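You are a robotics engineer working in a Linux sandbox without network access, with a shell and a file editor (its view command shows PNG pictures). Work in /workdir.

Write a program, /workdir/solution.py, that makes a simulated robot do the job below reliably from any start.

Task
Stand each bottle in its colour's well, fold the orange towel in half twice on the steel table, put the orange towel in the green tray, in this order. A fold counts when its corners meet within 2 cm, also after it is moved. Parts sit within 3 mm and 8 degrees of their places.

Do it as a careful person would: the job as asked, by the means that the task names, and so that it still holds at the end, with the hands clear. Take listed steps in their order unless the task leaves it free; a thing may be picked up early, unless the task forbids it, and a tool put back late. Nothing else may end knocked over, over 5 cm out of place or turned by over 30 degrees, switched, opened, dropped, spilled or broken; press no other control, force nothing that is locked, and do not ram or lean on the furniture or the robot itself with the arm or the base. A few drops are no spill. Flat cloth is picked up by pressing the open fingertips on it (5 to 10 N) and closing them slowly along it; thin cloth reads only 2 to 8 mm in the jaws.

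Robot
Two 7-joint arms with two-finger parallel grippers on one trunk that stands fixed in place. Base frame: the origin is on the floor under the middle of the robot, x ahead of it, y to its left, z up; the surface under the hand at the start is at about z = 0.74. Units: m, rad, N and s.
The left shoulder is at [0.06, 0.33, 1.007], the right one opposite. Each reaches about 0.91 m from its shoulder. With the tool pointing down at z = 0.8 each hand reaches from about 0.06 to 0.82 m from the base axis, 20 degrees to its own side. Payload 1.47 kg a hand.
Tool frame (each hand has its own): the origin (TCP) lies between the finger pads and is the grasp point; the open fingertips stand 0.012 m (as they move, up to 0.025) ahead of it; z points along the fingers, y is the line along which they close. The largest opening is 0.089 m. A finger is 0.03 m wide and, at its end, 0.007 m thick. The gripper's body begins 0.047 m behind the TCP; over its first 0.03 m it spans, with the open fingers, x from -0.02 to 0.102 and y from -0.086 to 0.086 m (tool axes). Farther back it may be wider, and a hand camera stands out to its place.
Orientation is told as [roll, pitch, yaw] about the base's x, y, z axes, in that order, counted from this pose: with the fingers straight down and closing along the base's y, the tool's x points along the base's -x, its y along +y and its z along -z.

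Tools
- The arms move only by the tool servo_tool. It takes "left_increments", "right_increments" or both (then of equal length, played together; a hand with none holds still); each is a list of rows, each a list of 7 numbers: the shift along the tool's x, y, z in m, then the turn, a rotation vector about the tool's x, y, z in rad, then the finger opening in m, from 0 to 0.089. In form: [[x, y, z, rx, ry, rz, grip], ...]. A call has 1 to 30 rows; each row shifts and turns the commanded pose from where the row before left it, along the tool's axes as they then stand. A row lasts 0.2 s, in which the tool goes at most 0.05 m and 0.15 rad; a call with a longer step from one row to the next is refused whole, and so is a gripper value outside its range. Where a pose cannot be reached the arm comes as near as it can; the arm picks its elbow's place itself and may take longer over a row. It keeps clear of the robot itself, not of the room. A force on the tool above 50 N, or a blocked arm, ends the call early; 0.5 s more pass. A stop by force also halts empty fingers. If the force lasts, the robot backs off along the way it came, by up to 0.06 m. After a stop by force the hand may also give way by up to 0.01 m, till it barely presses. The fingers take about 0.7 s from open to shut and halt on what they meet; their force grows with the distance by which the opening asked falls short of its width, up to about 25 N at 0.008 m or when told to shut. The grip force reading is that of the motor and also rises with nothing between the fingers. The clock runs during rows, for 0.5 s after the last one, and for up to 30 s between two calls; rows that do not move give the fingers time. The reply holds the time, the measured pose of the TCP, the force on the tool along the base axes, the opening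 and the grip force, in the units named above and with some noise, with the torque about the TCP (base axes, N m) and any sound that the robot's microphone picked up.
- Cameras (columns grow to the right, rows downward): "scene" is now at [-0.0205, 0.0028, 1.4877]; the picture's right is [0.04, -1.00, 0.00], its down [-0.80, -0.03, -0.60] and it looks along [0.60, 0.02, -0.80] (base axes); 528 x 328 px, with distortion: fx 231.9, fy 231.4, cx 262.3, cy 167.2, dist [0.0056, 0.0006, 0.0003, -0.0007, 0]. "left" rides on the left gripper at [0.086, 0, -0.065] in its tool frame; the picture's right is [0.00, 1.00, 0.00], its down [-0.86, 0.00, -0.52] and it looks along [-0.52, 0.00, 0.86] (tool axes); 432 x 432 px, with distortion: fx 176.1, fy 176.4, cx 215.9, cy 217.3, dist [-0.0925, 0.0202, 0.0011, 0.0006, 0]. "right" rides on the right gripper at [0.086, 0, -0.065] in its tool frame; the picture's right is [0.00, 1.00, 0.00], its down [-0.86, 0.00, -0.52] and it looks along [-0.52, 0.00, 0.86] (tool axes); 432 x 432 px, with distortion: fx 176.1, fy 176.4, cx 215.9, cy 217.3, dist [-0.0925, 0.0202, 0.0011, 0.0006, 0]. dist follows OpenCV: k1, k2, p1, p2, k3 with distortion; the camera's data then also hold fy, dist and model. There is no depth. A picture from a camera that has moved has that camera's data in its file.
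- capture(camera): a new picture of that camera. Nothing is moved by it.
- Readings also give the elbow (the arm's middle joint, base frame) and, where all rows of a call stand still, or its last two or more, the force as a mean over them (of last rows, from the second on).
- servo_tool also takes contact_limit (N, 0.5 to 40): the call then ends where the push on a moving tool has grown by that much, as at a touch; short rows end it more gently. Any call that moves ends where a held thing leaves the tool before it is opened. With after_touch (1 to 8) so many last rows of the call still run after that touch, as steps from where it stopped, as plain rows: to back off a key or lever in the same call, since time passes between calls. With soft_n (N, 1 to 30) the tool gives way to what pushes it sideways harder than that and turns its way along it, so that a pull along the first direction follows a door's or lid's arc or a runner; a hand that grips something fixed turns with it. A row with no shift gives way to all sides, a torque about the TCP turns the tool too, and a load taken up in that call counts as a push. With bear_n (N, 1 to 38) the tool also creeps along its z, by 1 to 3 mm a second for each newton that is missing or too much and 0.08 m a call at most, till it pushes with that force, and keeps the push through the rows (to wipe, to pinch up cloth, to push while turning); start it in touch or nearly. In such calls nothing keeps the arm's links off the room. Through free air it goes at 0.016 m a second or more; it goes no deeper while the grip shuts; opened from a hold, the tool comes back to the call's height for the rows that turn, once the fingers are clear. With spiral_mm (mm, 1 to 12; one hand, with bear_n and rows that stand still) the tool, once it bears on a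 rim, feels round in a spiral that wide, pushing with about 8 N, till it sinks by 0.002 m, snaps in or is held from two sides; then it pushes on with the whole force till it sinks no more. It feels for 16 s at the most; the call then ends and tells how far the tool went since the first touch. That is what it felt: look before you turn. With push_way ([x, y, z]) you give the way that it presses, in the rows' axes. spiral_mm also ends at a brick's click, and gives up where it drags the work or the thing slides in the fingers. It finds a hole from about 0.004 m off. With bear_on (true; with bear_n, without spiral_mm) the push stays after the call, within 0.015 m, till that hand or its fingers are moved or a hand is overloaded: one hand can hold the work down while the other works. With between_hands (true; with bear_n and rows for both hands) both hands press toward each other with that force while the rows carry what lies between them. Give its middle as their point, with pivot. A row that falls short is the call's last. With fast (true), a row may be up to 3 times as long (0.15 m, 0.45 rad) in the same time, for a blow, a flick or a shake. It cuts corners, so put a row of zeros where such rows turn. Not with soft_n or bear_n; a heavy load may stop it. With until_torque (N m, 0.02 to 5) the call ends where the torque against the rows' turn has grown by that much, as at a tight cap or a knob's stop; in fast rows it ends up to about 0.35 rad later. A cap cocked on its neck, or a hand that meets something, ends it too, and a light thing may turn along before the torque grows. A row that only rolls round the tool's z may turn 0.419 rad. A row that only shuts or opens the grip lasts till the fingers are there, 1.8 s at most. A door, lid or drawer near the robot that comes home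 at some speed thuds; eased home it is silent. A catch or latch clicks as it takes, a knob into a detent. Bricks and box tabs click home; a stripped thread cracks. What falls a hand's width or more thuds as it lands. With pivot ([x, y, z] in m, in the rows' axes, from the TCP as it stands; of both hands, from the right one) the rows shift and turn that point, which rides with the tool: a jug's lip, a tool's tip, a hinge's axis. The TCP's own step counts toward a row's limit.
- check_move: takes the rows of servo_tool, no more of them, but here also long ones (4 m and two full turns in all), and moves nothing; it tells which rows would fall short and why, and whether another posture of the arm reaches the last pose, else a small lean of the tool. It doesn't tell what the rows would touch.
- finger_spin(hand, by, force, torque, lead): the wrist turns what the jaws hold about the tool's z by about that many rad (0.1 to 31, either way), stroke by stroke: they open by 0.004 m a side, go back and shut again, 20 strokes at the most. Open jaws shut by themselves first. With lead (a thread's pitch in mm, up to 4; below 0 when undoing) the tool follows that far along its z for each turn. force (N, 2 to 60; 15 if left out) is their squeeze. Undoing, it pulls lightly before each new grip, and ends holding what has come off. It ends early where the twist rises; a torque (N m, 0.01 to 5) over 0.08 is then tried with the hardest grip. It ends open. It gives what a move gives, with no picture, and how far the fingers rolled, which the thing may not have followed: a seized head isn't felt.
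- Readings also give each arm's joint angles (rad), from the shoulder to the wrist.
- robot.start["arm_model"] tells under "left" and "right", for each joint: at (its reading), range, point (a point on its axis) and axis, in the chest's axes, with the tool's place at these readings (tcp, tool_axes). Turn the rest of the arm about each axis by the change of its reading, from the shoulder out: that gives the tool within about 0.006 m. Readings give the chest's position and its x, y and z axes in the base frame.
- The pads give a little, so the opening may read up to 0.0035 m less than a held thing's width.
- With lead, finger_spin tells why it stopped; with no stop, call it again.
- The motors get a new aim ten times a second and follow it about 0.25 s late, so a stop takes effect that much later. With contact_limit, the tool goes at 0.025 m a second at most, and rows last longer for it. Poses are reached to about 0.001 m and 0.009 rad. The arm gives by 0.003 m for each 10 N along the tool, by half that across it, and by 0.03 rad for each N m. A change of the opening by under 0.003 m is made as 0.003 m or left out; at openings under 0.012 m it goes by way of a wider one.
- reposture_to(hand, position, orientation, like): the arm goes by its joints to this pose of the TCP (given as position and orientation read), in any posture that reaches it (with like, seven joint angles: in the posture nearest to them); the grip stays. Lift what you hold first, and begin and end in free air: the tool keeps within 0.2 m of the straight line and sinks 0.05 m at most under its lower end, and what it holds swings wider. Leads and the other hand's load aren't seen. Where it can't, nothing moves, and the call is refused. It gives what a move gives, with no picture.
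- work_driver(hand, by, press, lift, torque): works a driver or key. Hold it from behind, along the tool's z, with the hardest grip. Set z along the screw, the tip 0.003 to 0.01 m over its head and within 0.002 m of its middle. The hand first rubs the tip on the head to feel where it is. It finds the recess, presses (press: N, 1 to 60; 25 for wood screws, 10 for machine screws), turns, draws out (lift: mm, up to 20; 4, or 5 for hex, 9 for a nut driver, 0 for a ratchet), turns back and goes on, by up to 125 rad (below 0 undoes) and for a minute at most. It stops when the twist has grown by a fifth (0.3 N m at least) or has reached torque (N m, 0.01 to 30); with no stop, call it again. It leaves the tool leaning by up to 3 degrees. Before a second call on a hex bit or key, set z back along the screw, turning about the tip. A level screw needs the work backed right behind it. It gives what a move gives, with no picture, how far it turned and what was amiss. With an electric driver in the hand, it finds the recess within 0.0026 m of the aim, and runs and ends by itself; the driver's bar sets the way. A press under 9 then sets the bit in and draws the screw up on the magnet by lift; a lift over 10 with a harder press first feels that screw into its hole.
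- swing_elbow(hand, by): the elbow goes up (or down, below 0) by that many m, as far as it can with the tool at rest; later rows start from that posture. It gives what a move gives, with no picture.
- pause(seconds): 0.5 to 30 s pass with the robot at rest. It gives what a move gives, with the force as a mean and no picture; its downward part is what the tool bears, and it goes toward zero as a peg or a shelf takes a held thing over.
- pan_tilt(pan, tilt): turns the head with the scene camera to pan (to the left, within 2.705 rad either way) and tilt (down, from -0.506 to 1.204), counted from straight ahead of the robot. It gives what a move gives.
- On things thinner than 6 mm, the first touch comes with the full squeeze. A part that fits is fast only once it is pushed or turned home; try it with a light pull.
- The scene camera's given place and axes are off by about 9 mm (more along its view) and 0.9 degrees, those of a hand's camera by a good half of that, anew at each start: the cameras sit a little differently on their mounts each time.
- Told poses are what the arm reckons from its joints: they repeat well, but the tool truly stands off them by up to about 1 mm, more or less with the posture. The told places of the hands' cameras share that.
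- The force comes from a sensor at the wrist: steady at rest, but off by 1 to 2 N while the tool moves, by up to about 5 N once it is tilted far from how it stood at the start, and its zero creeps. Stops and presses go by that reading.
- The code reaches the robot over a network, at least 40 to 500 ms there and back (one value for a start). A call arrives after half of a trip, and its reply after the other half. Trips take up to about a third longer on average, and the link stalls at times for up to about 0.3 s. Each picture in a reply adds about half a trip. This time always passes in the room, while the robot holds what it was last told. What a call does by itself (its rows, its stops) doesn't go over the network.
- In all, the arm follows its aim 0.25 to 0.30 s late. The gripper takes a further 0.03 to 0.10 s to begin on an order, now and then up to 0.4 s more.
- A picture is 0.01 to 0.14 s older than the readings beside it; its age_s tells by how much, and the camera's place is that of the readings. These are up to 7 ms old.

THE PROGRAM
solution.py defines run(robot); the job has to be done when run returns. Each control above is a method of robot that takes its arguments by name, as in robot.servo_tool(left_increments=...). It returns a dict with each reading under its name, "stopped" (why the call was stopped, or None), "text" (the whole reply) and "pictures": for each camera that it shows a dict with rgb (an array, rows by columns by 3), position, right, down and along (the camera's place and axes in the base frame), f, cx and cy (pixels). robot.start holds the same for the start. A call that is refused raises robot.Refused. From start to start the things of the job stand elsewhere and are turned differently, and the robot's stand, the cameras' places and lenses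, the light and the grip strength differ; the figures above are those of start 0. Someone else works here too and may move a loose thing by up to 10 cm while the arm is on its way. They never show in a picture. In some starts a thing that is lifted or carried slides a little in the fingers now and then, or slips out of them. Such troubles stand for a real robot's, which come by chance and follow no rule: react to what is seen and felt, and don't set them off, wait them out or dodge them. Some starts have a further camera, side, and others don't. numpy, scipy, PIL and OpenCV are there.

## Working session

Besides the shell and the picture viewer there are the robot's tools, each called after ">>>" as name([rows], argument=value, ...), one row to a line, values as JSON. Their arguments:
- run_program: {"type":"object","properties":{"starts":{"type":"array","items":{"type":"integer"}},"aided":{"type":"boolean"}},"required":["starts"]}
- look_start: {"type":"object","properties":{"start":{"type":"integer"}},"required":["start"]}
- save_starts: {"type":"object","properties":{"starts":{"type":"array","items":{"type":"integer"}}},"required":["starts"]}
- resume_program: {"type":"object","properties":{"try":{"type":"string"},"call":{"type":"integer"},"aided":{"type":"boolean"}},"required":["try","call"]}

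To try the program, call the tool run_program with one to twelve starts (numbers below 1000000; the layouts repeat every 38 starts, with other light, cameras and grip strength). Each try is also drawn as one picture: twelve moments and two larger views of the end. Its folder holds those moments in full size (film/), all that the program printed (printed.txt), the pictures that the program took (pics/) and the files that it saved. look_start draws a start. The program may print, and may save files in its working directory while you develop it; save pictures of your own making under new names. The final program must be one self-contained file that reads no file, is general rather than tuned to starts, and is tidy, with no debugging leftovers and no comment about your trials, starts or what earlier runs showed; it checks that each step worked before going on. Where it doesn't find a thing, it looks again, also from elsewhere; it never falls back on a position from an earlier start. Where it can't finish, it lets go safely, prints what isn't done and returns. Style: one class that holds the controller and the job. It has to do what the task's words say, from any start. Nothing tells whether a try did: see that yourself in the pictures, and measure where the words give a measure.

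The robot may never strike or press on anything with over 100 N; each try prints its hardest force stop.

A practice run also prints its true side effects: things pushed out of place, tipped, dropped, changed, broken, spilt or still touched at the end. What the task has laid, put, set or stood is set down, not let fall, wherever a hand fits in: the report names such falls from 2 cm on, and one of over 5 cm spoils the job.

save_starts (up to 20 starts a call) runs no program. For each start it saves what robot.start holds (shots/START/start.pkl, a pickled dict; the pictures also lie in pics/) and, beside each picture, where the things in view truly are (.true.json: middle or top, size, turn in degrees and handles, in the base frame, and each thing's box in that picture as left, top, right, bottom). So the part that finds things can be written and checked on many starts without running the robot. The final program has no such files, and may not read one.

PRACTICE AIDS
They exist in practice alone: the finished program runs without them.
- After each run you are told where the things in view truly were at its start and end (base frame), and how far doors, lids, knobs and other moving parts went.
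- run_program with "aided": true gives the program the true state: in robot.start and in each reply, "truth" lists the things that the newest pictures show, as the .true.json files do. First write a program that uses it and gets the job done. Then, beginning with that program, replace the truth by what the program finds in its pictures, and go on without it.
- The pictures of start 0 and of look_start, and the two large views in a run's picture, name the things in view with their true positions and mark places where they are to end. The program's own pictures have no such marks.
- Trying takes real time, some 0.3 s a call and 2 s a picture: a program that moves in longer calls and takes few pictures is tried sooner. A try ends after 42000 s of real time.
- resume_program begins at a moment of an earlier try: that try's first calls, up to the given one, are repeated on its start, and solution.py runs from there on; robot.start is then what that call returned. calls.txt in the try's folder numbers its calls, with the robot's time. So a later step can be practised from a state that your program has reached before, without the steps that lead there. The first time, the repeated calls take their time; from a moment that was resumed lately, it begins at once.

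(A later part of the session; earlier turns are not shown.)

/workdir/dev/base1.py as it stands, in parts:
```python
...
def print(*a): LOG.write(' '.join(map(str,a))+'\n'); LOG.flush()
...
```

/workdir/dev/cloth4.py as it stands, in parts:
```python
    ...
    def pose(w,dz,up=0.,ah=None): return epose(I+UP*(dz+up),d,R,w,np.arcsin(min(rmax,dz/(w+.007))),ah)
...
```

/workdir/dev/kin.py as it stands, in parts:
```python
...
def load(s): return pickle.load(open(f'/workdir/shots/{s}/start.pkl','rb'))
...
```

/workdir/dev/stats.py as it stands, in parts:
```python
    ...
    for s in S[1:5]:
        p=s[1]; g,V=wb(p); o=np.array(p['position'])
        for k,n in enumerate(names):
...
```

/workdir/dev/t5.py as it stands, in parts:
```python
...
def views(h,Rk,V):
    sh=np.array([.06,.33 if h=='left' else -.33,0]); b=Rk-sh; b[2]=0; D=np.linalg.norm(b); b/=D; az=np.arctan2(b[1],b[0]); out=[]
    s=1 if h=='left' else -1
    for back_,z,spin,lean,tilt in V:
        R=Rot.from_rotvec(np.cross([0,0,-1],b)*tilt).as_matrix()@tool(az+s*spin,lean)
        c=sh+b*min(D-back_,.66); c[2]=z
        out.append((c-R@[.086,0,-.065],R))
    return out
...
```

```bash
cd /workdir; cat > src/a_head.py <<'EOF'
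"""Stand seven bottles in their wells, fold the towel twice and lay it in the tray."""
from types import SimpleNamespace

import cv2
import numpy as np
from scipy.ndimage import gaussian_filter1d, map_coordinates, maximum_filter
from scipy.optimize import least_squares, minimize
from scipy.spatial.transform import Rotation

UP = np.array([0.0, 0.0, 1.0])
AHEAD = np.array([1.0, 0.0, 0.0])
LEFT = np.array([0.0, 1.0, 0.0])
TABLE = 0.74

# The bottles, in the order of their wells from left to right.
NAMES = ("red", "yellow", "blue", "green", "white", "purple", "pink")
RADIUS = np.array([0.032, 0.027, 0.040, 0.022, 0.035, 0.025, 0.030]) / 2
HEIGHT = np.array([0.089, 0.079, 0.069, 0.094, 0.074, 0.084, 0.064])
WHITE = NAMES.index("white")
# Hue in degrees, the spread of that hue, and the least saturation.
HUES = {"red": (0, 9, 0.30), "yellow": (49, 13, 0.30), "blue": (220, 20, 0.25), "green": (124, 22, 0.22),
        "purple": (272, 22, 0.22), "pink": (-20, 11, 0.22), "towel": (21, 11, 0.40), "tray": (93, 24, 0.08)}

# The rack: the height of its top, the pitch of the wells, the width of the ring round each.
RACK_TOP = TABLE + 0.0303
PITCH = 0.055
RING = 0.0071

CAMERA = np.array([0.086, 0.0, -0.065])
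DOWNWARD = np.diag([-1.0, 1.0, -1.0])
SHOULDER = {"left": np.array([0.06, 0.33, 1.007]), "right": np.array([0.06, -0.33, 1.007])}


# ---------------------------------------------------------------- geometry

def unit(v):
    return v / np.linalg.norm(v)


def at(p, z):
    return np.array([p[0], p[1], z])


def level(angle):
    return np.array([np.cos(angle), np.sin(angle), 0.0])


def bearing(v):
    return np.arctan2(v[1], v[0])


def wrap(angle, period=2 * np.pi):
    return (angle + period / 2) % period - period / 2


def turn(vector):
    return cv2.Rodrigues(np.asarray(vector, float))[0]


def turn_vector(matrix):
    return Rotation.from_matrix(matrix).as_rotvec()


def tool(head, lean=0.0):
    """Tool axes with the camera toward `head` and the fingers leaning that way by `lean`."""
    c, s = np.cos(lean), np.sin(lean)
    return turn(UP * head) @ np.array([[c, 0, s], [0, -1, 0], [s, 0, -c]])


def tilted(axes, way, angle):
    """The same axes, tilted so that the fingers point toward the level direction `way`."""
    return turn(np.cross(way, UP) * angle) @ axes


def tip_reach(width):
    """How far the fingertips stand ahead of the TCP."""
    return np.interp(width, [0, 0.02, 0.04, 0.06, 0.089], [0.025, 0.0245, 0.023, 0.020, 0.012])


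def grid(*axes):
    return np.stack(np.meshgrid(*axes, indexing="ij"), -1)


def ramp(value, low, high):
    return np.clip((value - low) / (high - low), 0, 1)


def finger_corners(width):
    """The outline of each finger in tool axes."""
    back, thick = [0, 0.035, 0.045, 0.06], [0.008, 0.013, 0.024, 0.036]
    return [np.array([[x, side * (width / 2 + y), tip_reach(width) - b]
                      for b, t in zip(back, thick) for y in (0, t) for x in (-0.016, 0.016)]) for side in (-1, 1)]

EOF
cat > src/b_cam.py <<'EOF'

# ---------------------------------------------------------------- pictures

def new_view(picture, hand, pose, width):
    return SimpleNamespace(
        hand=hand, pose=pose, width=width, rgb=picture["rgb"].astype(np.float32), masks={}, hsv=None,
        told_at=np.array(picture["position"], float),
        told_axes=np.array([picture["right"], picture["down"], picture["along"]], float).T,
        lens=np.array([[picture["f"], 0, picture["cx"]], [0, picture.get("fy", picture["f"]), picture["cy"]], [0, 0, 1]]),
        dist=np.array(picture.get("dist", np.zeros(5)), float))


def mounted(view, error):
    """Correct the camera's told place and axes by its mounting error: a shift and a turn in its own axes."""
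    view.at = view.told_at + view.told_axes @ error[:3]
    view.axes = view.told_axes @ turn(error[3:])
    return view


def project(view, points):
    local = (points - view.at) @ view.axes
    depth = np.maximum(local[..., 2], 1e-3)
    x, y = local[..., 0] / depth, local[..., 1] / depth
    k1, k2, p1, p2 = view.dist[:4]
    r = np.minimum(x * x + y * y, 9.0)
    gain = 1 + k1 * r + k2 * r * r
    u = x * gain + 2 * p1 * x * y + p2 * (r + 2 * x * x)
    v = y * gain + 2 * p2 * x * y + p1 * (r + 2 * y * y)
    return np.clip(np.stack([u, v], -1) * view.lens.diagonal()[:2] + view.lens[:2, 2], -2e3, 2e3)


def on_plane(view, pixels, z):
    """Where the rays through these pixels meet the level plane at height z."""
    flat = cv2.undistortPointsIter(np.asarray(pixels, float).reshape(-1, 1, 2), view.lens, view.dist,
                                   None, None, (cv2.TERM_CRITERIA_COUNT, 12, 0)).reshape(-1, 2)
    rays = np.c_[flat, np.ones(len(flat))] @ view.axes.T
    return view.at + rays * (z - view.at[2]) / np.minimum(rays[:, 2:], -1e-3)


def sample(image, pixels, outside=0.0):
    return map_coordinates(image, [pixels[..., 1], pixels[..., 0]], order=1, cval=outside)


def balance(view):
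    """Take out the colour cast and the exposure, with the steel table as grey; mark what the hand hides."""
    rows, columns = view.rgb.shape[:2]
    place, axes = view.pose
    view.clear = np.ones((rows, columns), np.float32)
    palm = grid([0.02, 0.04], np.linspace(-0.1, 0.1, 9), [-0.075, -0.052]).reshape(-1, 3)
    for outline in finger_corners(view.width) + [palm]:
        hull = cv2.convexHull(project(view, place + outline @ axes.T).astype(np.int32))
        cv2.fillConvexPoly(view.clear, hull, 0)
    view.clear = cv2.erode(view.clear, np.ones((7, 7)))
    pixels = grid(np.arange(0, columns, 4), np.arange(0, rows, 4)).reshape(-1, 2)
    spots, colours = on_plane(view, pixels, TABLE), view.rgb[pixels[:, 1], pixels[:, 0]] + 1
    grey = ((view.clear[pixels[:, 1], pixels[:, 0]] > 0) & (colours.max(1) < 1.5 * colours.min(1))
            & (colours.max(1) < 235) & (colours.min(1) > 35))
    steel = grey & (abs(spots[:, 0] - 0.62) < 0.25) & (abs(spots[:, 1]) < 0.6)
    colours = colours[steel] if steel.sum() > 100 else colours[grey] if grey.sum() > 100 else np.full((1, 3), 128.0)
    gain = np.median(colours / colours.mean(1, keepdims=True), 0) * np.median(colours.mean(1))
    view.rgb = (view.rgb / gain).astype(np.float32)
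    view.hsv = cv2.cvtColor(cv2.GaussianBlur(view.rgb, (0, 0), 0.6) + 0.03, cv2.COLOR_RGB2HSV)
    view.value = view.rgb.max(2)
    return view


def mask(view, name):
    """How well each pixel shows this colour, from 0 to 1."""
    if name not in view.masks:
        hue, saturation, value = np.moveaxis(view.hsv, 2, 0)
        if name == "white":
            match = ramp(value, 0.75, 1.25) * ramp(saturation, 0.35, 0.2)
        elif name == "dark":
            match = ramp(value, 0.9, 0.45) * ramp(saturation, 0.45, 0.3)
        else:
            centre, spread, least = HUES[name]
            match = (ramp(abs(wrap(hue - centre, 360)), 1.4 * spread, 0.7 * spread)
                     * ramp(saturation, 0.6 * least, 1.4 * least) * ramp(value, 0.12, 0.25))
        view.masks[name] = (match * view.clear).astype(np.float32)
    return view.masks[name]


def steps(profiles, offsets):
    """The offset and the strength of the steepest fall along each profile."""
    slope = -gaussian_filter1d(profiles, 2, axis=-1, order=1, mode="nearest")
    whole = np.isfinite(slope).all(-1)
    slope = np.nan_to_num(slope)
    best = slope[..., 1:-1].argmax(-1)[..., None] + 1
    a, b, c = (np.take_along_axis(slope, best + i, -1)[..., 0] for i in (-1, 0, 1))
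    part = np.clip(0.5 * (a - c) / np.minimum(a - 2 * b + c, -1e-9), -1, 1)
    return offsets[best[..., 0]] + part * (offsets[1] - offsets[0]), b * whole * (b >= a) * (b >= c)


def robust_solve(matrix, values, scale, weights=1.0):
    """Linear least squares that gives little weight to outliers; returns the solution and the residuals."""
    residual = np.zeros(len(values))
    for width in scale * np.array([8, 8, 4, 2, 1, 1, 1]):
        w = weights / np.sqrt(1 + (residual / width) ** 2)
        solution = np.linalg.lstsq(matrix * w[:, None], values * w, rcond=None)[0]
        residual = values - matrix @ solution
    return solution, residual


# ---------------------------------------------------------------- the rack

def wells_of(rack):
    """The middles of the seven wells; the rack is (x, y, z, yaw) of its middle well."""
    return rack[:3] + np.outer(3 - np.arange(7), level(rack[3] + np.pi / 2)) * PITCH


def find_rack(views):
    """Match the row of coloured rings on the rack's top; returns the rack and how many rings support it."""
    step = 0.002
    plane = grid(np.arange(0.5, 1.0, step), np.arange(-0.5, 0.45, step), [RACK_TOP])[:, :, 0]
    distance = np.hypot(*np.moveaxis(grid(*[np.arange(-18, 19) * step] * 2), -1, 0))
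    pixels = [project(view, plane) for view in views]
    answers = {}
    for k in set(range(7)) - {WHITE}:
        ring = abs(distance - RADIUS[k] - 0.004) < 0.003
        hole, beyond = distance < RADIUS[k] - 0.002, abs(distance - RADIUS[k] - 0.0125) < 0.002
        kernel = ring / ring.sum() - hole / hole.sum() - beyond / beyond.sum()
        seen = [cv2.filter2D(sample(mask(view, NAMES[k]), uv), -1, kernel) for view, uv in zip(views, pixels)]
        answers[k] = maximum_filter(np.clip(np.max(seen, 0), 0, 0.5), 4)
    best = (-1.0,)
    for yaw in np.radians([0, -3, 3, -6, 6]):
        shifts = np.round(wells_of(np.array([0, 0, 0, yaw]))[:, :2] / step).astype(int)
        rings = np.array([np.roll(answer, -shifts[k], (0, 1)) for k, answer in answers.items()])
        total = cv2.GaussianBlur(rings.sum(0), (0, 0), 1.0) * (1 - abs(yaw))
        i, j = np.unravel_index(total.argmax(), total.shape)
        if total[i, j] > best[0]:
            best = (total[i, j], np.r_[plane[i, j], yaw], int((rings[:, i, j] > 0.12).sum()))
    return best[1:]


def fit_ring(view, centre, k, spans=(0.005, 0.003, 0.002), least=34):
    """Fit the outer edge of ring k near `centre`; returns its middle, or None if too little of it shows."""
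    angles = np.linspace(0, 2 * np.pi, 48, endpoint=False)
    outward = np.c_[np.cos(angles), np.sin(angles), 0 * angles]
    radius = RADIUS[k] + RING
    for span in spans:
        offsets = np.arange(-span, span + 1e-9, 0.00025)
        pixels = project(view, centre + outward[:, None] * (radius + offsets)[:, None])
        found, strength = steps(sample(view.value, pixels, np.nan), offsets)
        good = (strength > 0.012) & (sample(view.clear, pixels).min(1) > 0.5)
        if good.sum() < least:
            return None
        solution, residual = robust_solve(np.c_[outward[good, :2], np.ones(good.sum())], found[good], 0.0003)
        centre, radius = centre + at(solution, 0), radius + solution[2]
    fits = (abs(residual) < 0.0006).sum() >= least and abs(radius - RADIUS[k] - RING) < 0.002
    return centre if fits else None


def ring_marks(view, wells):
    """The pixels of the rings' middles in this view, as (k, pixel)."""
    angles = np.linspace(0, 2 * np.pi, 12, endpoint=False)
    circle = np.c_[np.cos(angles), np.sin(angles), 0 * angles]
    shifts = grid(*[np.arange(-0.02, 0.0201, 0.002)] * 2, [0.0]).reshape(-1, 1, 3)
    total = 0
    for k, well in enumerate(wells):
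        for radius, sign in ((RADIUS[k] + 0.004, 1), (RADIUS[k] - 0.004, -1)):
            pixels = project(view, well + shifts + circle * radius)
            total = total + sign * sample(mask(view, NAMES[k]), pixels).mean(1)
    shift = shifts[np.argmax(total), 0]
    centres = [fit_ring(view, well + shift, k) for k, well in enumerate(wells)]
    return [(k, project(view, centre)) for k, centre in enumerate(centres) if centre is not None]


def calibrate(views, rack, mounts):
    """Solve for the rack and both cameras' mounting errors from the rings in all views."""
    hands = list(mounts)
    state = np.r_[rack, np.ravel([mounts[hand] for hand in hands])]
    leeway = np.r_[0.01, np.tile([0.005] * 3 + [0.009] * 3, len(hands))]

    def apply(state):
        for view in views:
            mounted(view, state[4:].reshape(-1, 6)[hands.index(view.hand)])
        return wells_of(state[:4])

    def misfit(state):
        wells = apply(state)
        errors = [project(view, wells[k]) - pixel for view, k, pixel in marks]
        return np.r_[np.ravel(errors), 0.2 * np.r_[state[2] - RACK_TOP, state[4:]] / leeway]

    for _ in range(3):
        wells = apply(state)
        marks = [(view, k, pixel) for view in views for k, pixel in ring_marks(view, wells)]
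        fit = least_squares(misfit, state, loss="soft_l1", f_scale=0.3, x_scale=0.001)
        state = fit.x
    apply(state)
    close = np.hypot(*fit.fun[:2 * len(marks)].reshape(-1, 2).T) < 0.7
    support = {hand: sum(ok and mark[0].hand == hand for ok, mark in zip(close, marks)) for hand in hands}
    return state[:4], dict(zip(hands, state[4:].reshape(-1, 6))), support

EOF
cat > dev/lib.py <<'EOF'
import glob,pickle,time,sys,os
for f in sorted(glob.glob('/workdir/src/[a-m]_*.py')): exec(compile(open(f).read(),f,'exec'))
np.set_printoptions(precision=4,suppress=True,linewidth=170)
def mk(s,e=np.zeros(6)):
    c,p,L=s[:3]; R=Rotation.from_euler('xyz',L[c+'_orientation']).as_matrix()@DOWNWARD
    return balance(mounted(new_view(p,c,(np.array(L[c+'_position']),R),L[c+'_width']),e))
def mont(ims,cols,f='/workdir/dev/a.png'):
    ims=list(ims)
    while len(ims)%cols: ims.append(np.zeros_like(ims[0]))
    cv2.imwrite(f,np.vstack([np.hstack(ims[i:i+cols]) for i in range(0,len(ims),cols)])[...,::-1])
def img(v): return np.clip(v.rgb*120,0,255).astype(np.uint8)
EOF
cat > dev/t6.py <<'EOF'
from lib import *
cal={}
for d in sorted(glob.glob('/workdir/runs/014_*')):
    S=pickle.load(open(d+'/shots.pkl','rb')); th={t['name']:t for s in S[:4] for t in s[3]}; tb=np.array(th['steel table']['top'])
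    t=time.time(); V=[mk(s) for s in S[:13]]; rack,n=find_rack(V[:2]); t1=time.time()
    r2,M,sup=calibrate(V[4:12],rack,{'left':np.zeros(6),'right':np.zeros(6)})
    print(d[-3:],np.round((rack[:2]-tb[:2])*1000),rack[3].round(2),n,'->',np.round((r2[:3]-tb)*1000,1),r2[3].round(4),sup,[np.round(m*1000,1).tolist() for m in M.values()],'%.1f %.1f'%(t1-t,time.time()-t1), np.round((V[0].told_at-V[0].pose[0])@V[0].pose[1]*1000))
    cal[d[-3:]]=(r2,M)
pickle.dump(cal,open('/workdir/dev/cal14.pkl','wb'))
mont([(img(v)*(.5+.5*v.clear[...,None])).astype(np.uint8) for v in V[:8]],4)
EOF
cd dev; python3 t6.py
```

```text
494 [-2. -2.] 0.0 4 -> [ 0.6  0.3 28.4] 0.0022 {'left': 27, 'right': 26} [[3.5, -7.2, 7.7, 4.5, -0.5, -3.6], [-6.1, -6.1, -6.1, -3.2, 1.2, 1.9]] 0.6 0.9 [ 87.   0. -64.]
498 [8. 2.] 0.0 6 -> [ 0.1 -1.3 28.2] -0.0009 {'left': 27, 'right': 27} [[1.9, 2.0, 5.3, -4.1, -5.5, 1.2], [0.7, 4.1, 5.3, -4.3, -2.5, 10.5]] 0.5 1.0 [ 87.   0. -64.]
500 [-12.  -8.] 0.0 5 -> [-2.   0.8 30.8] -0.0037 {'left': np.int64(23), 'right': np.int64(26)} [[-0.8, 7.0, -6.7, 1.6, 1.8, 7.9], [-4.3, -5.3, -8.2, -2.8, -1.6, 0.1]] 0.4 0.9 [ 85.  -1. -65.]
503 [-2.  2.] 0.0 5 -> [ 0.1  0.5 29.3] 0.0001 {'left': 27, 'right': 26} [[-4.4, 2.9, -2.7, -2.5, -6.6, -10.1], [2.5, 1.0, 0.6, 7.6, 1.8, -1.4]] 0.4 0.9 [ 87.  -1. -64.]
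504 [-14.  10.] 0.0 4 -> [-0.7 -0.1 31. ] -0.0002 {'left': np.int64(11), 'right': np.int64(27)} [[-3.6, -2.9, -10.1, 6.9, 5.2, 3.1], [0.7, -2.1, 3.8, -5.2, 0.4, 0.3]] 0.4 0.9 [ 87.  -0. -64.]
507 [14. 12.] 0.0 4 -> [-1.4  0.8 30.1] 0.0012 {'left': np.int64(27), 'right': np.int64(22)} [[-4.5, 2.1, 2.7, 0.6, -9.5, 10.4], [0.6, -0.6, 8.0, -11.7, 4.9, -10.2]] 0.5 0.9 [ 86.  -1. -65.]
510 [4. 8.] 0.0 5 -> [-0.2  0.8 32. ] -0.0033 {'left': np.int64(27), 'right': np.int64(26)} [[-1.2, 0.5, -4.3, 2.9, 3.9, -0.3], [4.2, -1.3, -2.6, -4.4, 3.3, -1.7]] 0.4 1.0 [ 87.  -1. -64.]
513 [ 4. 14.] 0.0 4 -> [-1.9  0.2 29.1] -0.002 {'left': 27, 'right': 26} [[3.0, -2.3, -11.2, 4.7, -7.2, 9.1], [5.2, -1.4, 7.5, -3.1, 5.1, -1.9]] 0.4 0.9 [ 85.  -0. -65.]
515 [ 12. -12.] 0.0 5 -> [-0.8 -1.6 28.7] -0.0037 {'left': np.int64(26), 'right': np.int64(27)} [[-2.3, 1.7, 5.0, -8.1, -8.2, 3.5], [-2.1, 3.9, 10.8, -1.5, -2.3, 9.8]] 0.4 0.9 [ 86.   1. -64.]
520 [ 8. -8.] 0.0 4 -> [-1.4 -0.2 29.6] -0.0005 {'left': 27, 'right': 27} [[-2.0, -0.4, 4.2, -6.9, -1.8, -4.2], [3.6, 0.5, 0.0, 6.6, 0.3, 1.4]] 0.4 1.0 [ 85.  -1. -65.]
523 [8. 4.] 0.0 3 -> [-1.1 -1.  31.9] -0.0063 {'left': np.int64(19), 'right': np.int64(20)} [[3.6, 3.5, 10.7, -0.2, 2.3, -1.1], [0.2, 3.3, 0.8, -6.7, -4.2, 7.6]] 0.4 0.9 [ 87.  -1. -64.]
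527 [-10.  -6.] 0.0 5 -> [-1.  -1.  29.2] -0.0012 {'left': 27, 'right': 26} [[-1.6, -0.7, -10.8, -2.9, -3.7, 8.3], [-2.8, -6.4, -2.3, -1.9, -3.1, 4.8]] 0.4 0.8 [ 86.   1. -65.]
```

```bash
cd /workdir/dev; cat > t7.py <<'EOF'
from lib import *
for d in sorted(glob.glob('/workdir/runs/014_*'))[:4]:
    S=pickle.load(open(d+'/shots.pkl','rb')); V=[mk(s) for s in S[:13]]
    for v in V[0:13:2]: print(np.round((v.told_at-v.pose[0])@v.pose[1]*1000,1),np.round(turn_vector(v.pose[1].T@v.told_axes),4),end=' | ')
    print()
for s in (0,1,2,3):
    d=pickle.load(open(f'/workdir/shots/{s}/start.pkl','rb'))
    for h in('left','right'):
        p=d['pictures'][h]; R=Rotation.from_euler('xyz',d[h+'_orientation']).as_matrix()@DOWNWARD
        print((np.array(p['position'])-d[h+'_position'])@R,(R.T@np.array([p['right'],p['down'],p['along']]).T).ravel(),p['f'],p['dist'])
print([k for k in d if k!='pictures'], {k:v for k,v in p.items() if k!='rgb'})
EOF
python3 t7.py; sed -i 's/leeway = np.r_\[0.01,/leeway = np.r_[0.0001,/' ../src/b_cam.py; python3 t6.py | cut -c1-170
```

```text
[ 87.3   0.3 -63.7] [-0.4257 -0.425   1.5264] | [ 86.8   0.3 -63.5] [-0.4253 -0.4258  1.5267] | [ 87.3   0.3 -64. ] [-0.4273 -0.4253  1.5283] | [ 86.8  -0.1 -63.8] [-0.4256 -0.4262  1.5258] | [ 87.    1.5 -63.9] [-0.4245 -0.4262  1.5279] | [ 87.3   1.1 -63.9] [-0.4257 -0.4244  1.5306] | [ 86.9   0.6 -64.1] [-0.4251 -0.4252  1.5285] | 
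[ 87.3   0.  -64.1] [-0.4271 -0.4238  1.5282] | [ 86.7   0.1 -64.3] [-0.424  -0.4248  1.5273] | [ 86.6   0.3 -64.1] [-0.4267 -0.4235  1.5297] | [ 86.5   0.  -63.9] [-0.4262 -0.4243  1.5261] | [ 86.9   0.2 -64.5] [-0.4265 -0.4248  1.5296] | [ 86.6   1.6 -63.4] [-0.4287 -0.4245  1.531 ] | [ 87.    0.3 -64. ] [-0.4268 -0.425   1.5276] | 
[ 85.5  -0.9 -64.8] [-0.4256 -0.4278  1.5286] | [ 86.1   0.2 -64.1] [-0.4269 -0.4275  1.5261] | [ 85.8  -1.  -64.7] [-0.428  -0.4261  1.5275] | [ 85.9  -1.7 -64.6] [-0.4286 -0.4266  1.5264] | [ 86.4  -0.9 -64.8] [-0.4261 -0.4285  1.5287] | [ 86.   -0.7 -64.6] [-0.4268 -0.4287  1.5298] | [ 86.5  -1.  -64.8] [-0.4285 -0.4304  1.5258] | 
[ 87.2  -0.8 -64.2] [-0.4265 -0.4262  1.5276] | [ 86.1   0.  -64.5] [-0.4242 -0.4273  1.527 ] | [ 86.5  -0.5 -64.2] [-0.4269 -0.4251  1.5273] | [ 86.6  -0.4 -64.3] [-0.4253 -0.4256  1.5269] | [ 87.1  -0.1 -64.1] [-0.4264 -0.4268  1.5279] | [ 86.8   0.3 -63.9] [-0.4257 -0.4263  1.5305] | [ 86.9  -0.6 -64.4] [-0.4252 -0.4248  1.5291] | 
[ 0.087  -0.0004 -0.0645] [-0.0018 -0.8566 -0.516   1.     -0.0015 -0.0009  0.     -0.516   0.8566] 176.1 [-0.0925  0.0202  0.0011  0.0006  0.    ]
[ 0.0872 -0.0009 -0.0645] [-0.0014 -0.8564 -0.5162  1.     -0.0017  0.0004 -0.0012 -0.5162  0.8564] 176.1 [-0.0925  0.0202  0.0011  0.0006  0.    ]
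[ 0.0841  0.0001 -0.0622] [-0.0019 -0.8557 -0.5174  1.     -0.0025  0.0006 -0.0018 -0.5174  0.8557] 176.1 [-0.0925  0.0202  0.0011  0.0006  0.    ]
[ 0.0848  0.0003 -0.0648] [-0.0024 -0.8562 -0.5167  1.     -0.0023 -0.0009 -0.0005 -0.5167  0.8562] 176.1 [-0.0925  0.0202  0.0011  0.0006  0.    ]
[ 0.0865  0.0005 -0.0644] [-0.0014 -0.8555 -0.5178  1.     -0.0011 -0.0008  0.0002 -0.5178  0.8555] 176.1 [-0.0925  0.0202  0.0011  0.0006  0.    ]
[ 0.0868  0.0012 -0.0646] [-0.002  -0.8563 -0.5165  1.     -0.0015 -0.0015  0.0004 -0.5165  0.8563] 176.1 [-0.0925  0.0202  0.0011  0.0006  0.    ]
[ 0.0872  0.0002 -0.0645] [-0.0007 -0.857  -0.5153  1.     -0.0006 -0.0004  0.0001 -0.5153  0.857 ] 176.1 [-0.0925  0.0202  0.0011  0.0006  0.    ]
[ 0.0875 -0.0004 -0.0646] [-0.0002 -0.8564 -0.5163  1.     -0.001   0.0013 -0.0015 -0.5163  0.8564] 176.1 [-0.0925  0.0202  0.0011  0.0006  0.    ]
['stopped', 'text', 'clock', 'left_position', 'left_orientation', 'left_ft_force', 'left_moment', 'left_width', 'left_gripper_force', 'left_joint angles', 'left_elbow', 'right_position', 'right_orientation', 'right_ft_force', 'right_moment', 'right_width', 'right_gripper_force', 'right_joint angles', 'right_elbow', 'chest position', 'chest axes', 'head pan, tilt', 'arm_model'] {'position': array([ 0.2893, -0.1073,  1.1551]), 'right': array([0.0002, 1.    , 0.0015]), 'down': array([ 0.8564, -0.001 ,  0.5163]), 'along': array([ 0.5163,  0.0013, -0.8564]), 'f': 176.1, 'cx': 215.9, 'cy': 217.3, 'fy': 176.4, 'dist': array([-0.0925,  0.0202,  0.0011,  0.0006,  0.    ]), 'model': 'radial', 'age_s': 0.021}
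494 [-2. -2.] 0.0 4 -> [ 0.4  0.4 29.2] 0.0025 {'left': 27, 'right': 26} [[3.5, -6.9, 7.0, 4.7, -0.7, -3.3], [-6.2, -5.8, -6.7, -2.6, 2.0, 0.8]] 0.4 0.9 [ 87.   0. -64.]
498 [8. 2.] 0.0 6 -> [-0.1 -1.3 28.9] -0.0006 {'left': np.int64(27), 'right': np.int64(26)} [[1.9, 2.2, 4.7, -3.8, -5.7, 1.7], [0.6, 4.3, 4.7, -4.1, -1.9, 9.8]] 0.5 0.9 [
500 [-12.  -8.] 0.0 5 -> [-1.8  0.8 30.4] -0.0036 {'left': np.int64(23), 'right': np.int64(26)} [[-0.8, 6.9, -6.3, 1.4, 1.9, 7.2], [-4.3, -5.4, -7.8, -2.9, -1.7, 0.2]] 0.
503 [-2.  2.] 0.0 5 -> [-0.1  0.5 30. ] 0.0001 {'left': 27, 'right': 26} [[-4.3, 3.1, -3.2, -2.2, -6.9, -9.5], [2.4, 1.1, 0.0, 7.9, 2.3, -1.9]] 0.4 0.9 [ 87.  -1. -64.]
504 [-14.  10.] 0.0 4 -> [-0.5  0.  30.3] -0.0001 {'left': np.int64(14), 'right': np.int64(27)} [[-3.5, -3.3, -9.8, 6.0, 5.3, 2.2], [0.7, -2.3, 4.4, -5.2, 0.4, 0.3]] 0.4 
507 [14. 12.] 0.0 4 -> [-1.5  0.8 30.3] 0.0012 {'left': np.int64(27), 'right': np.int64(20)} [[-4.5, 2.2, 2.5, 0.6, -9.6, 10.5], [0.6, -0.6, 7.8, -11.6, 5.1, -10.4]] 0.4 
510 [4. 8.] 0.0 5 -> [ 0.   0.8 31.1] -0.0031 {'left': np.int64(27), 'right': np.int64(26)} [[-1.2, 0.3, -3.6, 2.5, 4.1, -1.3], [4.3, -1.5, -1.9, -4.6, 2.9, -1.2]] 0.4 0.
513 [ 4. 14.] 0.0 4 -> [-2.1  0.2 30. ] -0.0022 {'left': 27, 'right': 26} [[3.1, -2.0, -12.0, 5.2, -7.7, 10.0], [5.1, -1.2, 6.7, -3.0, 5.7, -2.5]] 0.4 0.9 [ 85.  -0. -65.
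515 [ 12. -12.] 0.0 5 -> [-1.  -1.6 29.5] -0.0038 {'left': 27, 'right': 27} [[-2.2, 2.1, 4.3, -7.6, -8.7, 4.5], [-2.1, 4.1, 10.1, -1.4, -2.1, 9.3]] 0.4 0.8 [ 86.   1. -64
520 [ 8. -8.] 0.0 4 -> [-1.5 -0.2 30.2] -0.0007 {'left': 27, 'right': 27} [[-2.0, -0.3, 3.8, -6.8, -2.2, -3.7], [3.6, 0.6, -0.4, 6.8, 0.3, 1.0]] 0.4 0.9 [ 85.  -1. -65.]
523 [8. 4.] 0.0 3 -> [-0.8 -0.9 30.8] -0.0073 {'left': np.int64(19), 'right': np.int64(20)} [[3.7, 3.0, 11.3, -1.2, 2.3, -1.7], [0.3, 3.0, 1.7, -7.1, -4.9, 8.9]] 0.4 0.8 
527 [-10.  -6.] 0.0 5 -> [-1.2 -1.  29.9] -0.0015 {'left': 27, 'right': 26} [[-1.5, -0.4, -11.4, -2.4, -4.2, 9.3], [-2.8, -6.2, -2.9, -1.7, -2.8, 4.4]] 0.4 0.8 [ 86.   1.
```

View /workdir/dev/a.png

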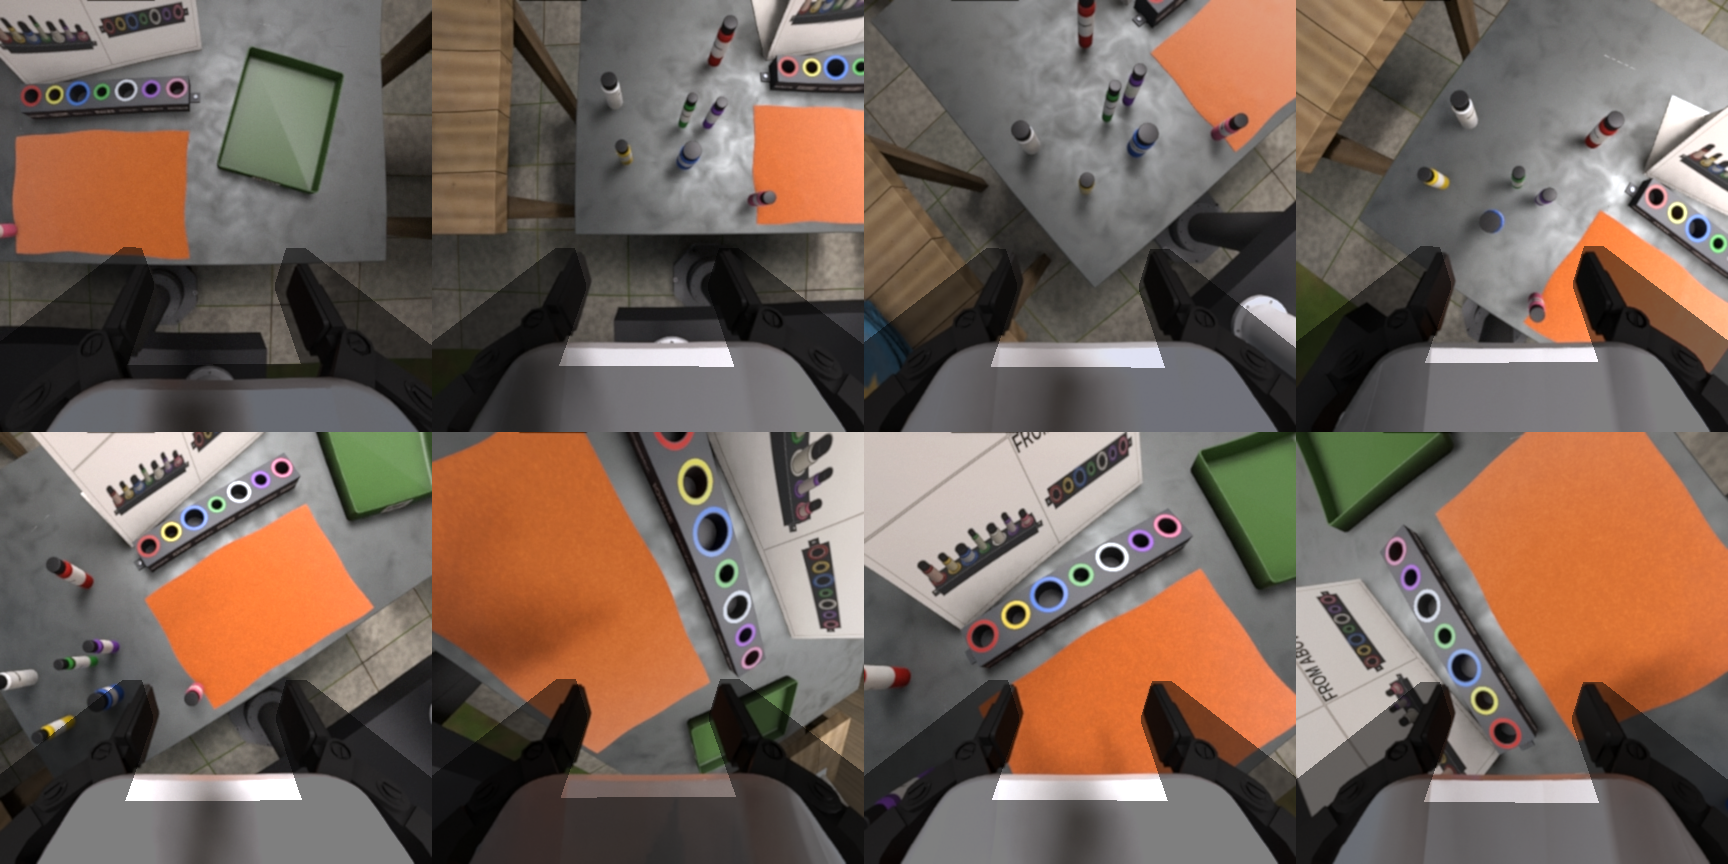

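```bash
cd /workdir/dev; sed -i 's/leeway = np.r_\[0.0001,/leeway = np.r_[0.0002,/' ../src/b_cam.py; cat > t8.py <<'EOF'
from lib import *
cal=pickle.load(open('cal14.pkl','rb')); best={k:[] for k in range(7)}
for d in sorted(glob.glob('/workdir/runs/014_*')):
    S=pickle.load(open(d+'/shots.pkl','rb')); th={t['name']:t for s in S[:4] for t in s[3]}; M=cal[d[-3:]][1]
    for s in S[1:8]:
        v=mk(s,M[s[0]])
        for k,n in enumerate(NAMES):
            c=at(th[n+' care bottle']['centre'],TABLE); t=at(v.at-c,0); hd=np.linalg.norm(t); t/=hd; l=np.cross(UP,t)
            ss,hh=np.meshgrid(np.linspace(-1.5,1.5,72),np.linspace(1.2,-.15,162))
            X=c+(ss[...,None]*l+np.sqrt(np.clip(1-ss**2,0,1))[...,None]*t)*RADIUS[k]+hh[...,None]*UP*HEIGHT[k]
            uv=project(v,X)
            if sample(v.clear,uv).min()<.5: continue
            size=np.linalg.norm(uv[0,36]-uv[-1,36])
            im=np.stack([sample(v.rgb[...,c],uv) for c in range(3)],-1); best[k].append((size,np.clip(im*130,0,255).astype(np.uint8)))
rows=[]
for k in range(7):
    ims=[b[1] for b in sorted(best[k],key=lambda b:-b[0])[:12]]
    for im in ims:
        for f in (0,.25,.5,.75,1): im[int((1.2-f)/1.35*161),:5]=[0,255,255]
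    rows+=ims
mont(rows[:84],24)
EOF
python3 t8.py
```

```text
(no output)
```

View /workdir/dev/a.png

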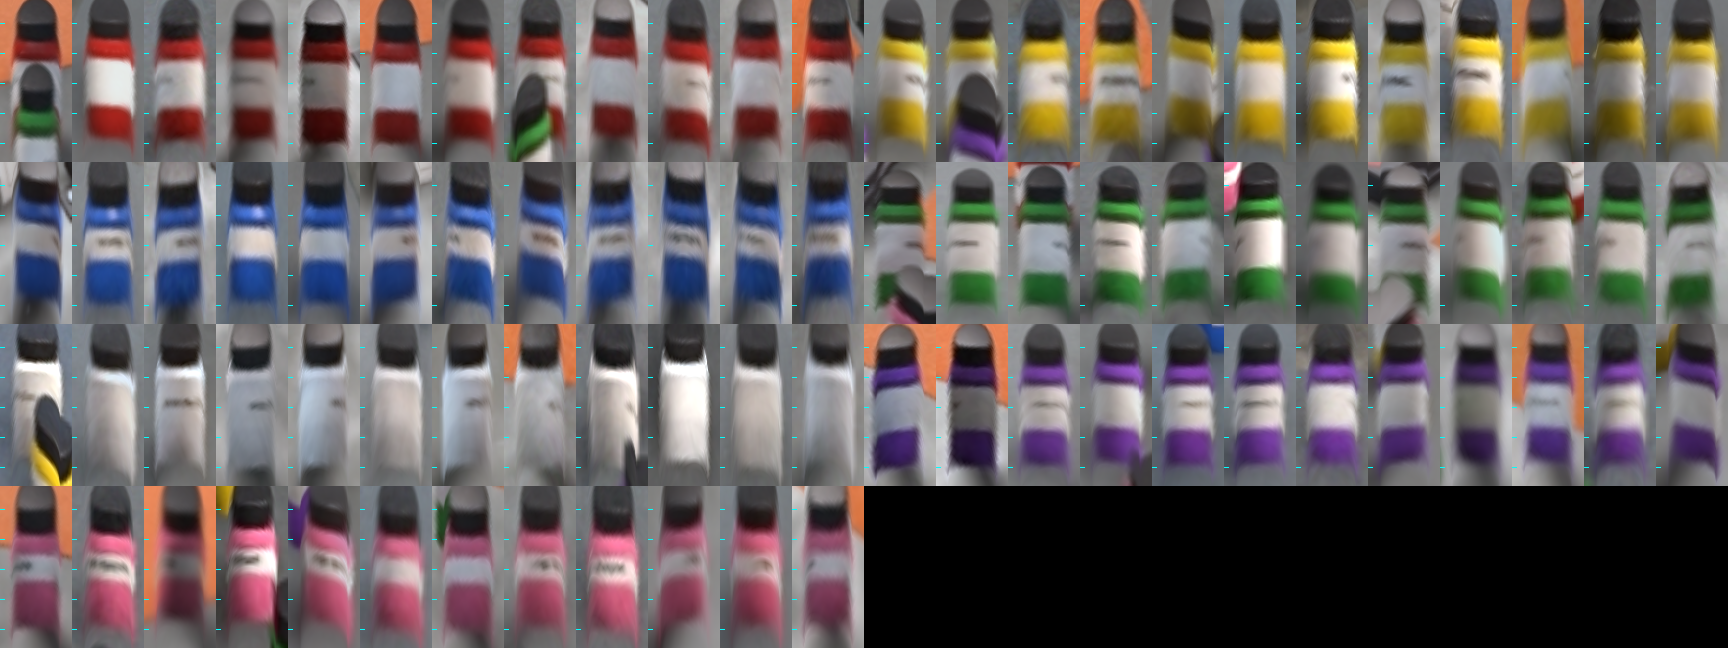

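```bash
cd /workdir/dev; cat > ../src/c_bottle.py <<'EOF'

# ---------------------------------------------------------------- the bottles

def bottle_pattern(k):
    """Sample points on the side of bottle k that faces a camera: (mask, weight, rows of [along, across, front])."""
    r, h = RADIUS[k], HEIGHT[k]

    def band(heights, radius=r):
        return np.array([[t, s * radius, np.sqrt(1 - s * s) * radius] for t in heights for s in (-0.7, 0, 0.7)])

    def beside(heights, radius=r):
        return np.array([[t, s * (radius + gap), 0] for t in heights for s in (-1, 1) for gap in (0.002, 0.004)])

    foot, shoulder, label = [0.003, 0.013, 0.023], [h - 0.023, h - 0.018], [0.031, h - 0.030]
    cap = [("dark", 0.3, band([h - 0.010, h - 0.005], 0.8 * r)), ("dark", -0.15, beside([h - 0.005], 0.8 * r)),
           ("dark", -0.15, band(shoulder))]
    if k == WHITE:
        return [(name, 2 * weight, points) for name, weight, points in cap] + [
            ("white", 0.5, band(shoulder + label + foot[1:])), ("white", -0.3, beside(shoulder + label + foot[1:])),
            ("tinted", -1.0, band(shoulder + foot))]
    name = NAMES[k]
    return cap + [(name, 0.45, band(foot)), (name, 0.35, band(shoulder)), (name, -0.15, band(label + [-0.004])),
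                  (name, -0.4, beside(foot + shoulder))]


def bottle_score(views, k, feet, axes):
    """How well bottle k, with its foot at `feet` and its axis along `axes`, explains the views; about 1 at best."""
    total, weights = 0, 0
    for view in views:
        sight = view.at - feet - axes * HEIGHT[k] / 2
        sight /= np.linalg.norm(sight, axis=-1, keepdims=True)
        across = np.cross(sight, axes)
        sidelong = np.linalg.norm(across, axis=-1, keepdims=True)
        across /= sidelong + 1e-9
        frames = np.stack([axes + 0 * across, across, np.cross(axes, across)], 1)
        ends = project(view, feet[:, None] + np.array([[0, 0, RADIUS[k]], [HEIGHT[k], 0, 0]]) @ frames)
        weight = sample(view.clear, ends).min(1) * ramp(sidelong[:, 0], 0.1, 0.5)
        score = sum(share * sample(mask(view, name), project(view, feet[:, None] + points @ frames)).mean(1)
                    for name, share, points in bottle_pattern(k))
        total, weights = total + weight * score, weights + weight
    return total / np.maximum(weights, 0.6)


def find_bottle(views, k, spots, lying=False):
    """The best pose of bottle k over these spots of the table, standing or lying: (score, foot, axis)."""
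    name, mark = ("dark", HEIGHT[k] - 0.006) if k == WHITE else (NAMES[k], 0.013)
    marks = spots + UP * (RADIUS[k] if lying else mark)
    marks = marks[np.max([sample(mask(view, name), project(view, marks)) for view in views], 0) > 0.3]
    if not len(marks):
        return -1.0, None, None
    yaws = np.linspace(0, 2 * np.pi, 24, endpoint=False) if lying else [0.0]
    poses = np.c_[np.repeat(marks, len(yaws), 0), np.tile(yaws, len(marks))]

    def placed(poses):
        axes = np.c_[np.cos(poses[:, 3]), np.sin(poses[:, 3]), 0 * poses[:, 3]] if lying else UP + 0 * poses[:, :3]
        return poses[:, :3] - axes * mark, axes

    moves = grid([-1, 0, 1], [-1, 0, 1], [0], [-20, 0, 20] if lying else [0]).reshape(-1, 4)
    for step, kept in ((0.003, 12), (0.002, 6), (0.001, 3), (0.001, 1), (0.0005, 1), (0.00025, 1)):
        poses = poses[np.argsort(-bottle_score(views, k, *placed(poses)))[:kept]]
        poses = np.unique((poses[:, None] + moves * step).reshape(-1, 4).round(6), axis=0)
    scores = bottle_score(views, k, *placed(poses))
    feet, axes = placed(poses)
    return scores.max(), feet[scores.argmax()], axes[scores.argmax()]

EOF
python3 - <<'EOF'
p='/workdir/src/b_cam.py'; s=open(p).read()
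s=s.replace('''        elif name == "dark":
''','''        elif name == "tinted":
            match = ramp(saturation, 0.2, 0.4)
        elif name == "dark":
''')
open(p,'w').write(s)
EOF
cat > t9.py <<'EOF'
from lib import *
cal=pickle.load(open('cal14.pkl','rb'))
for sel in ([1,2,3],[2],[4]):
  print(sel)
  for d in sorted(glob.glob('/workdir/runs/014_*')):
    S=pickle.load(open(d+'/shots.pkl','rb')); th={t['name']:t for s in S[:4] for t in s[3]}; rack,M=cal[d[-3:]]
    V=[mk(S[i],M[S[i][0]]) for i in sel]; t=time.time(); out=[]
    spots=grid(np.arange(rack[0]-.39,rack[0]+.2,.004),np.arange(rack[1]-.6,rack[1]+.62,.004),[TABLE]).reshape(-1,3)
    spots=spots[(spots[:,0]<rack[0]-.045)|(spots[:,1]>rack[1]+.2)]
    for k,n in enumerate(NAMES):
        c=at(th[n+' care bottle']['centre'],TABLE); sc,f,a=find_bottle(V,k,spots)
        ly=find_bottle(V,k,spots,True)[0] if len(sel)>1 and k!=WHITE else 0
        out.append('%.2f/%.2f %4d%4d'%(sc,ly,*np.round((f-c)[:2]*1000)) if f is not None else '       none      ')
    print(d[-3:],' |'.join(out),'%.1f'%(time.time()-t))
EOF
python3 t9.py
```

```text
[1, 2, 3]
494 0.87/0.19    1   0 |0.80/0.29    1  -1 |0.97/0.46    0   0 |0.93/0.19    1   1 |0.88/0.00    1   0 |0.94/0.24    1   1 |0.95/0.35    2   0 0.7
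498 0.93/0.36    1  -1 |0.80/0.24    1  -2 |0.73/0.28    0   0 |0.87/0.31    0  -1 |0.82/0.00  234-180 |0.91/0.30    0  -1 |0.77/0.24    1   0 0.6
500 0.97/0.50    0   0 |0.89/0.42    2   1 |0.89/0.33   -1   0 |0.90/0.28    0   0 |0.79/0.00    1   0 |0.90/0.35    0  -1 |0.92/0.37    1   1 0.7
503 0.92/0.26    1   1 |0.88/0.35    0  -1 |0.98/0.46    2   1 |0.84/0.22    1   1 |0.83/0.00  393 -66 |0.95/0.32    0   1 |0.84/0.30    0   1 0.7
504 0.87/0.34    1   0 |0.89/0.49    1   2 |0.90/0.39   -2  -2 |0.58/0.17   -1  -1 |0.74/0.00  263 -17 |0.69/0.21    0   1 |0.77/0.29    1  -2 0.6
507 0.84/0.27   -1   0 |0.82/0.23    0   1 |0.93/0.40   -1   0 |0.96/0.33   -1   0 |0.70/0.00    1   2 |0.94/0.28    1   0 |0.92/0.40    0  -1 0.7
510 0.96/0.31    2   2 |0.84/0.26    2   1 |0.77/0.30    2   2 |0.82/0.17    2   1 |0.87/0.00    1   2 |0.97/0.40    2   1 |0.54/0.29    2   3 0.7
513 0.93/0.31   -1   0 |0.95/0.43    0   0 |0.87/0.35   -1   0 |0.62/0.30    0  -1 |0.86/0.00   -1   1 |1.00/0.22    0   0 |0.87/0.37   -1   0 0.7
515 0.87/0.31   -1   0 |0.80/0.24    0  -1 |0.98/0.39    1  -2 |0.92/0.20    1  -1 |0.78/0.00    0  -1 |0.82/0.22    0  -1 |0.95/0.40    1  -1 0.7
520 0.79/0.15    0   1 |0.93/0.34    1   1 |0.84/0.42    0   1 |0.77/0.16    0   1 |0.79/0.00    0   1 |0.96/0.16    0   1 |0.71/0.33    1   1 0.7
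523 0.91/0.37    1   2 |0.84/0.39    3   0 |0.94/0.50    2  -1 |0.77/0.19    1   1 |0.79/0.00  319 -52 |0.97/0.41    2   0 |0.92/0.41    2   0 0.8
527 0.92/0.49    1   0 |0.68/0.19    2   1 |0.78/0.24    0  -1 |0.71/0.22    0  -1 |0.70/0.00    1   0 |0.81/0.30    0  -1 |0.67/0.32   -1  -2 0.7
[2]
494 0.52/0.00   -6  -3 |0.90/0.00    1  -1 |0.87/0.00   -1   1 |0.16/0.00    2   1 |0.62/0.00  216-192 |0.92/0.00    1   1 |0.99/0.00    2   1 0.1
498 1.02/0.00    1  -2 |0.98/0.00    1  -2 |0.18/0.00   -9   1 |1.01/0.00    0  -2 |0.68/0.00   41-168 |1.03/0.00    0  -2 |0.40/0.00    1  -3 0.1
500 0.39/0.00   -8   7 |0.93/0.00    1   1 |1.04/0.00   -1  -1 |0.93/0.00    0  -1 |0.73/0.00  206-316 |0.99/0.00    0  -1 |0.95/0.00    1   1 0.1
503 0.72/0.00    0   4 |0.99/0.00    0  -1 |1.07/0.00    1   1 |0.94/0.00    0   1 |0.85/0.00    1   1 |0.37/0.00    0   2 |0.98/0.00   -1   0 0.1
504 0.90/0.00    1  -1 |0.77/0.00    0   2 |0.98/0.00   -2  -2 |0.77/0.00   -1  -2 |0.62/0.00  156 -47 |0.25/0.00    0  -2 |0.86/0.00    0  -4 0.1
507 0.25/0.00  -11 -57 |0.07/0.00    0 -17 |1.00/0.00    0   0 |1.07/0.00   -1   0 |0.64/0.00   60 -75 |1.02/0.00    0   1 |1.02/0.00    1  -2 0.1
510 1.01/0.00    2   2 |0.87/0.00    2   1 |0.92/0.00    2   1 |0.91/0.00    1   0 |0.61/0.00  139-265 |1.06/0.00    2   1 |0.27/0.00  148 -95 0.1
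513 1.06/0.00    0   1 |1.05/0.00    1  -1 |0.96/0.00    0   0 |0.65/0.00    1   0 |0.65/0.00  192-251 |1.04/0.00    1   0 |0.98/0.00    0   0 0.1
515 1.01/0.00   -1   0 |0.96/0.00    0  -1 |1.03/0.00    0  -2 |0.83/0.00    0  -1 |0.65/0.00  141-155 |0.92/0.00    0  -1 |0.79/0.00    1  -1 0.1
520 0.56/0.00   -6   1 |0.81/0.00    1   0 |0.37/0.00  -14  23 |0.92/0.00   -1   0 |0.58/0.00  -49 -76 |0.00/0.00  -19   1 |0.68/0.00    0   0 0.1
523 0.21/0.00    0   0 |1.03/0.00    3  -1 |1.05/0.00    2  -3 |0.92/0.00    1  -2 |0.71/0.00  196 -41 |1.04/0.00    2  -2 |1.00/0.00    2  -2 0.1
527 0.16/0.00 -317 -67 |0.19/0.00    3  -3 |0.86/0.00    0  -1 |0.78/0.00    0  -2 |0.63/0.00    1   0 |0.90/0.00    0  -2 |0.86/0.00   -1  -3 0.1
[4]
494 0.68/0.00    7   3 |0.33/0.00   10 -21 |0.31/0.00   -6 -42 |1.06/0.00    1   0 |0.86/0.00    1  -1 |1.06/0.00    1   1 |1.06/0.00    2   0 0.1
498 0.99/0.00    1  -1 |0.73/0.00    2  -1 |0.00/0.00   28  37 |0.19/0.00  -19  24 |0.86/0.00    1  -3 |0.77/0.00    1   1 |1.05/0.00    1  -1 0.1
500 0.94/0.00    1   2 |0.00/0.00  -25 -25 |0.13/0.00  -22 -13 |1.02/0.00    2   3 |0.69/0.00  221-406 |0.77/0.00    1   2 |0.97/0.00    2   5 0.1
503 0.71/0.00    2   2 |0.54/0.00    0   3 |1.02/0.00    2   2 |0.94/0.00    2   3 |0.82/0.00    1   2 |0.10/0.00   -3 -21 |       none       0.1
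504 1.04/0.00    1   1 |0.16/0.00  311-291 |0.41/0.00   -3  -1 |0.84/0.00    0   2 |0.86/0.00    0   1 |1.01/0.00    0   1 |0.77/0.00    1   1 0.1
507 0.46/0.00   -1   2 |0.11/0.00  117-770 |0.84/0.00   -1   1 |0.08/0.00   -1-572 |0.82/0.00    1   1 |1.06/0.00    1   2 |0.74/0.00    0   2 0.1
510 1.03/0.00    3   4 |1.00/0.00    2   4 |0.10/0.00   86 175 |0.20/0.00   10  50 |0.62/0.00    2   7 |0.83/0.00    3   3 |0.24/0.00  129-171 0.1
513 0.79/0.00    0   2 |0.97/0.00    2   0 |0.34/0.00  -17 -10 |0.66/0.00    0   2 |0.64/0.00  154-687 |1.03/0.00    1   1 |0.87/0.00    0   1 0.1
515 0.51/0.00   -5   1 |0.77/0.00    2   0 |0.97/0.00    3  -1 |1.05/0.00    2   0 |0.89/0.00    1  -1 |1.01/0.00    1   0 |1.03/0.00    2   1 0.1
520 0.23/0.00    1 -18 |0.56/0.00   -2  -5 |0.89/0.00    1   3 |0.91/0.00    0   2 |0.89/0.00    0   0 |1.05/0.00    0   1 |0.97/0.00    2   1 0.1
523 0.09/0.00  451-229 |0.10/0.00  197-225 |1.00/0.00    4   0 |0.96/0.00    3   1 |0.86/0.00    1   0 |0.53/0.00    1  -4 |1.01/0.00    4   1 0.1
527 0.98/0.00    2  -1 |0.83/0.00    1   1 |0.57/0.00    7   4 |0.96/0.00    1   0 |0.62/0.00 -296-444 |0.89/0.00    1   1 |0.48/0.00   -4   9 0.1
```

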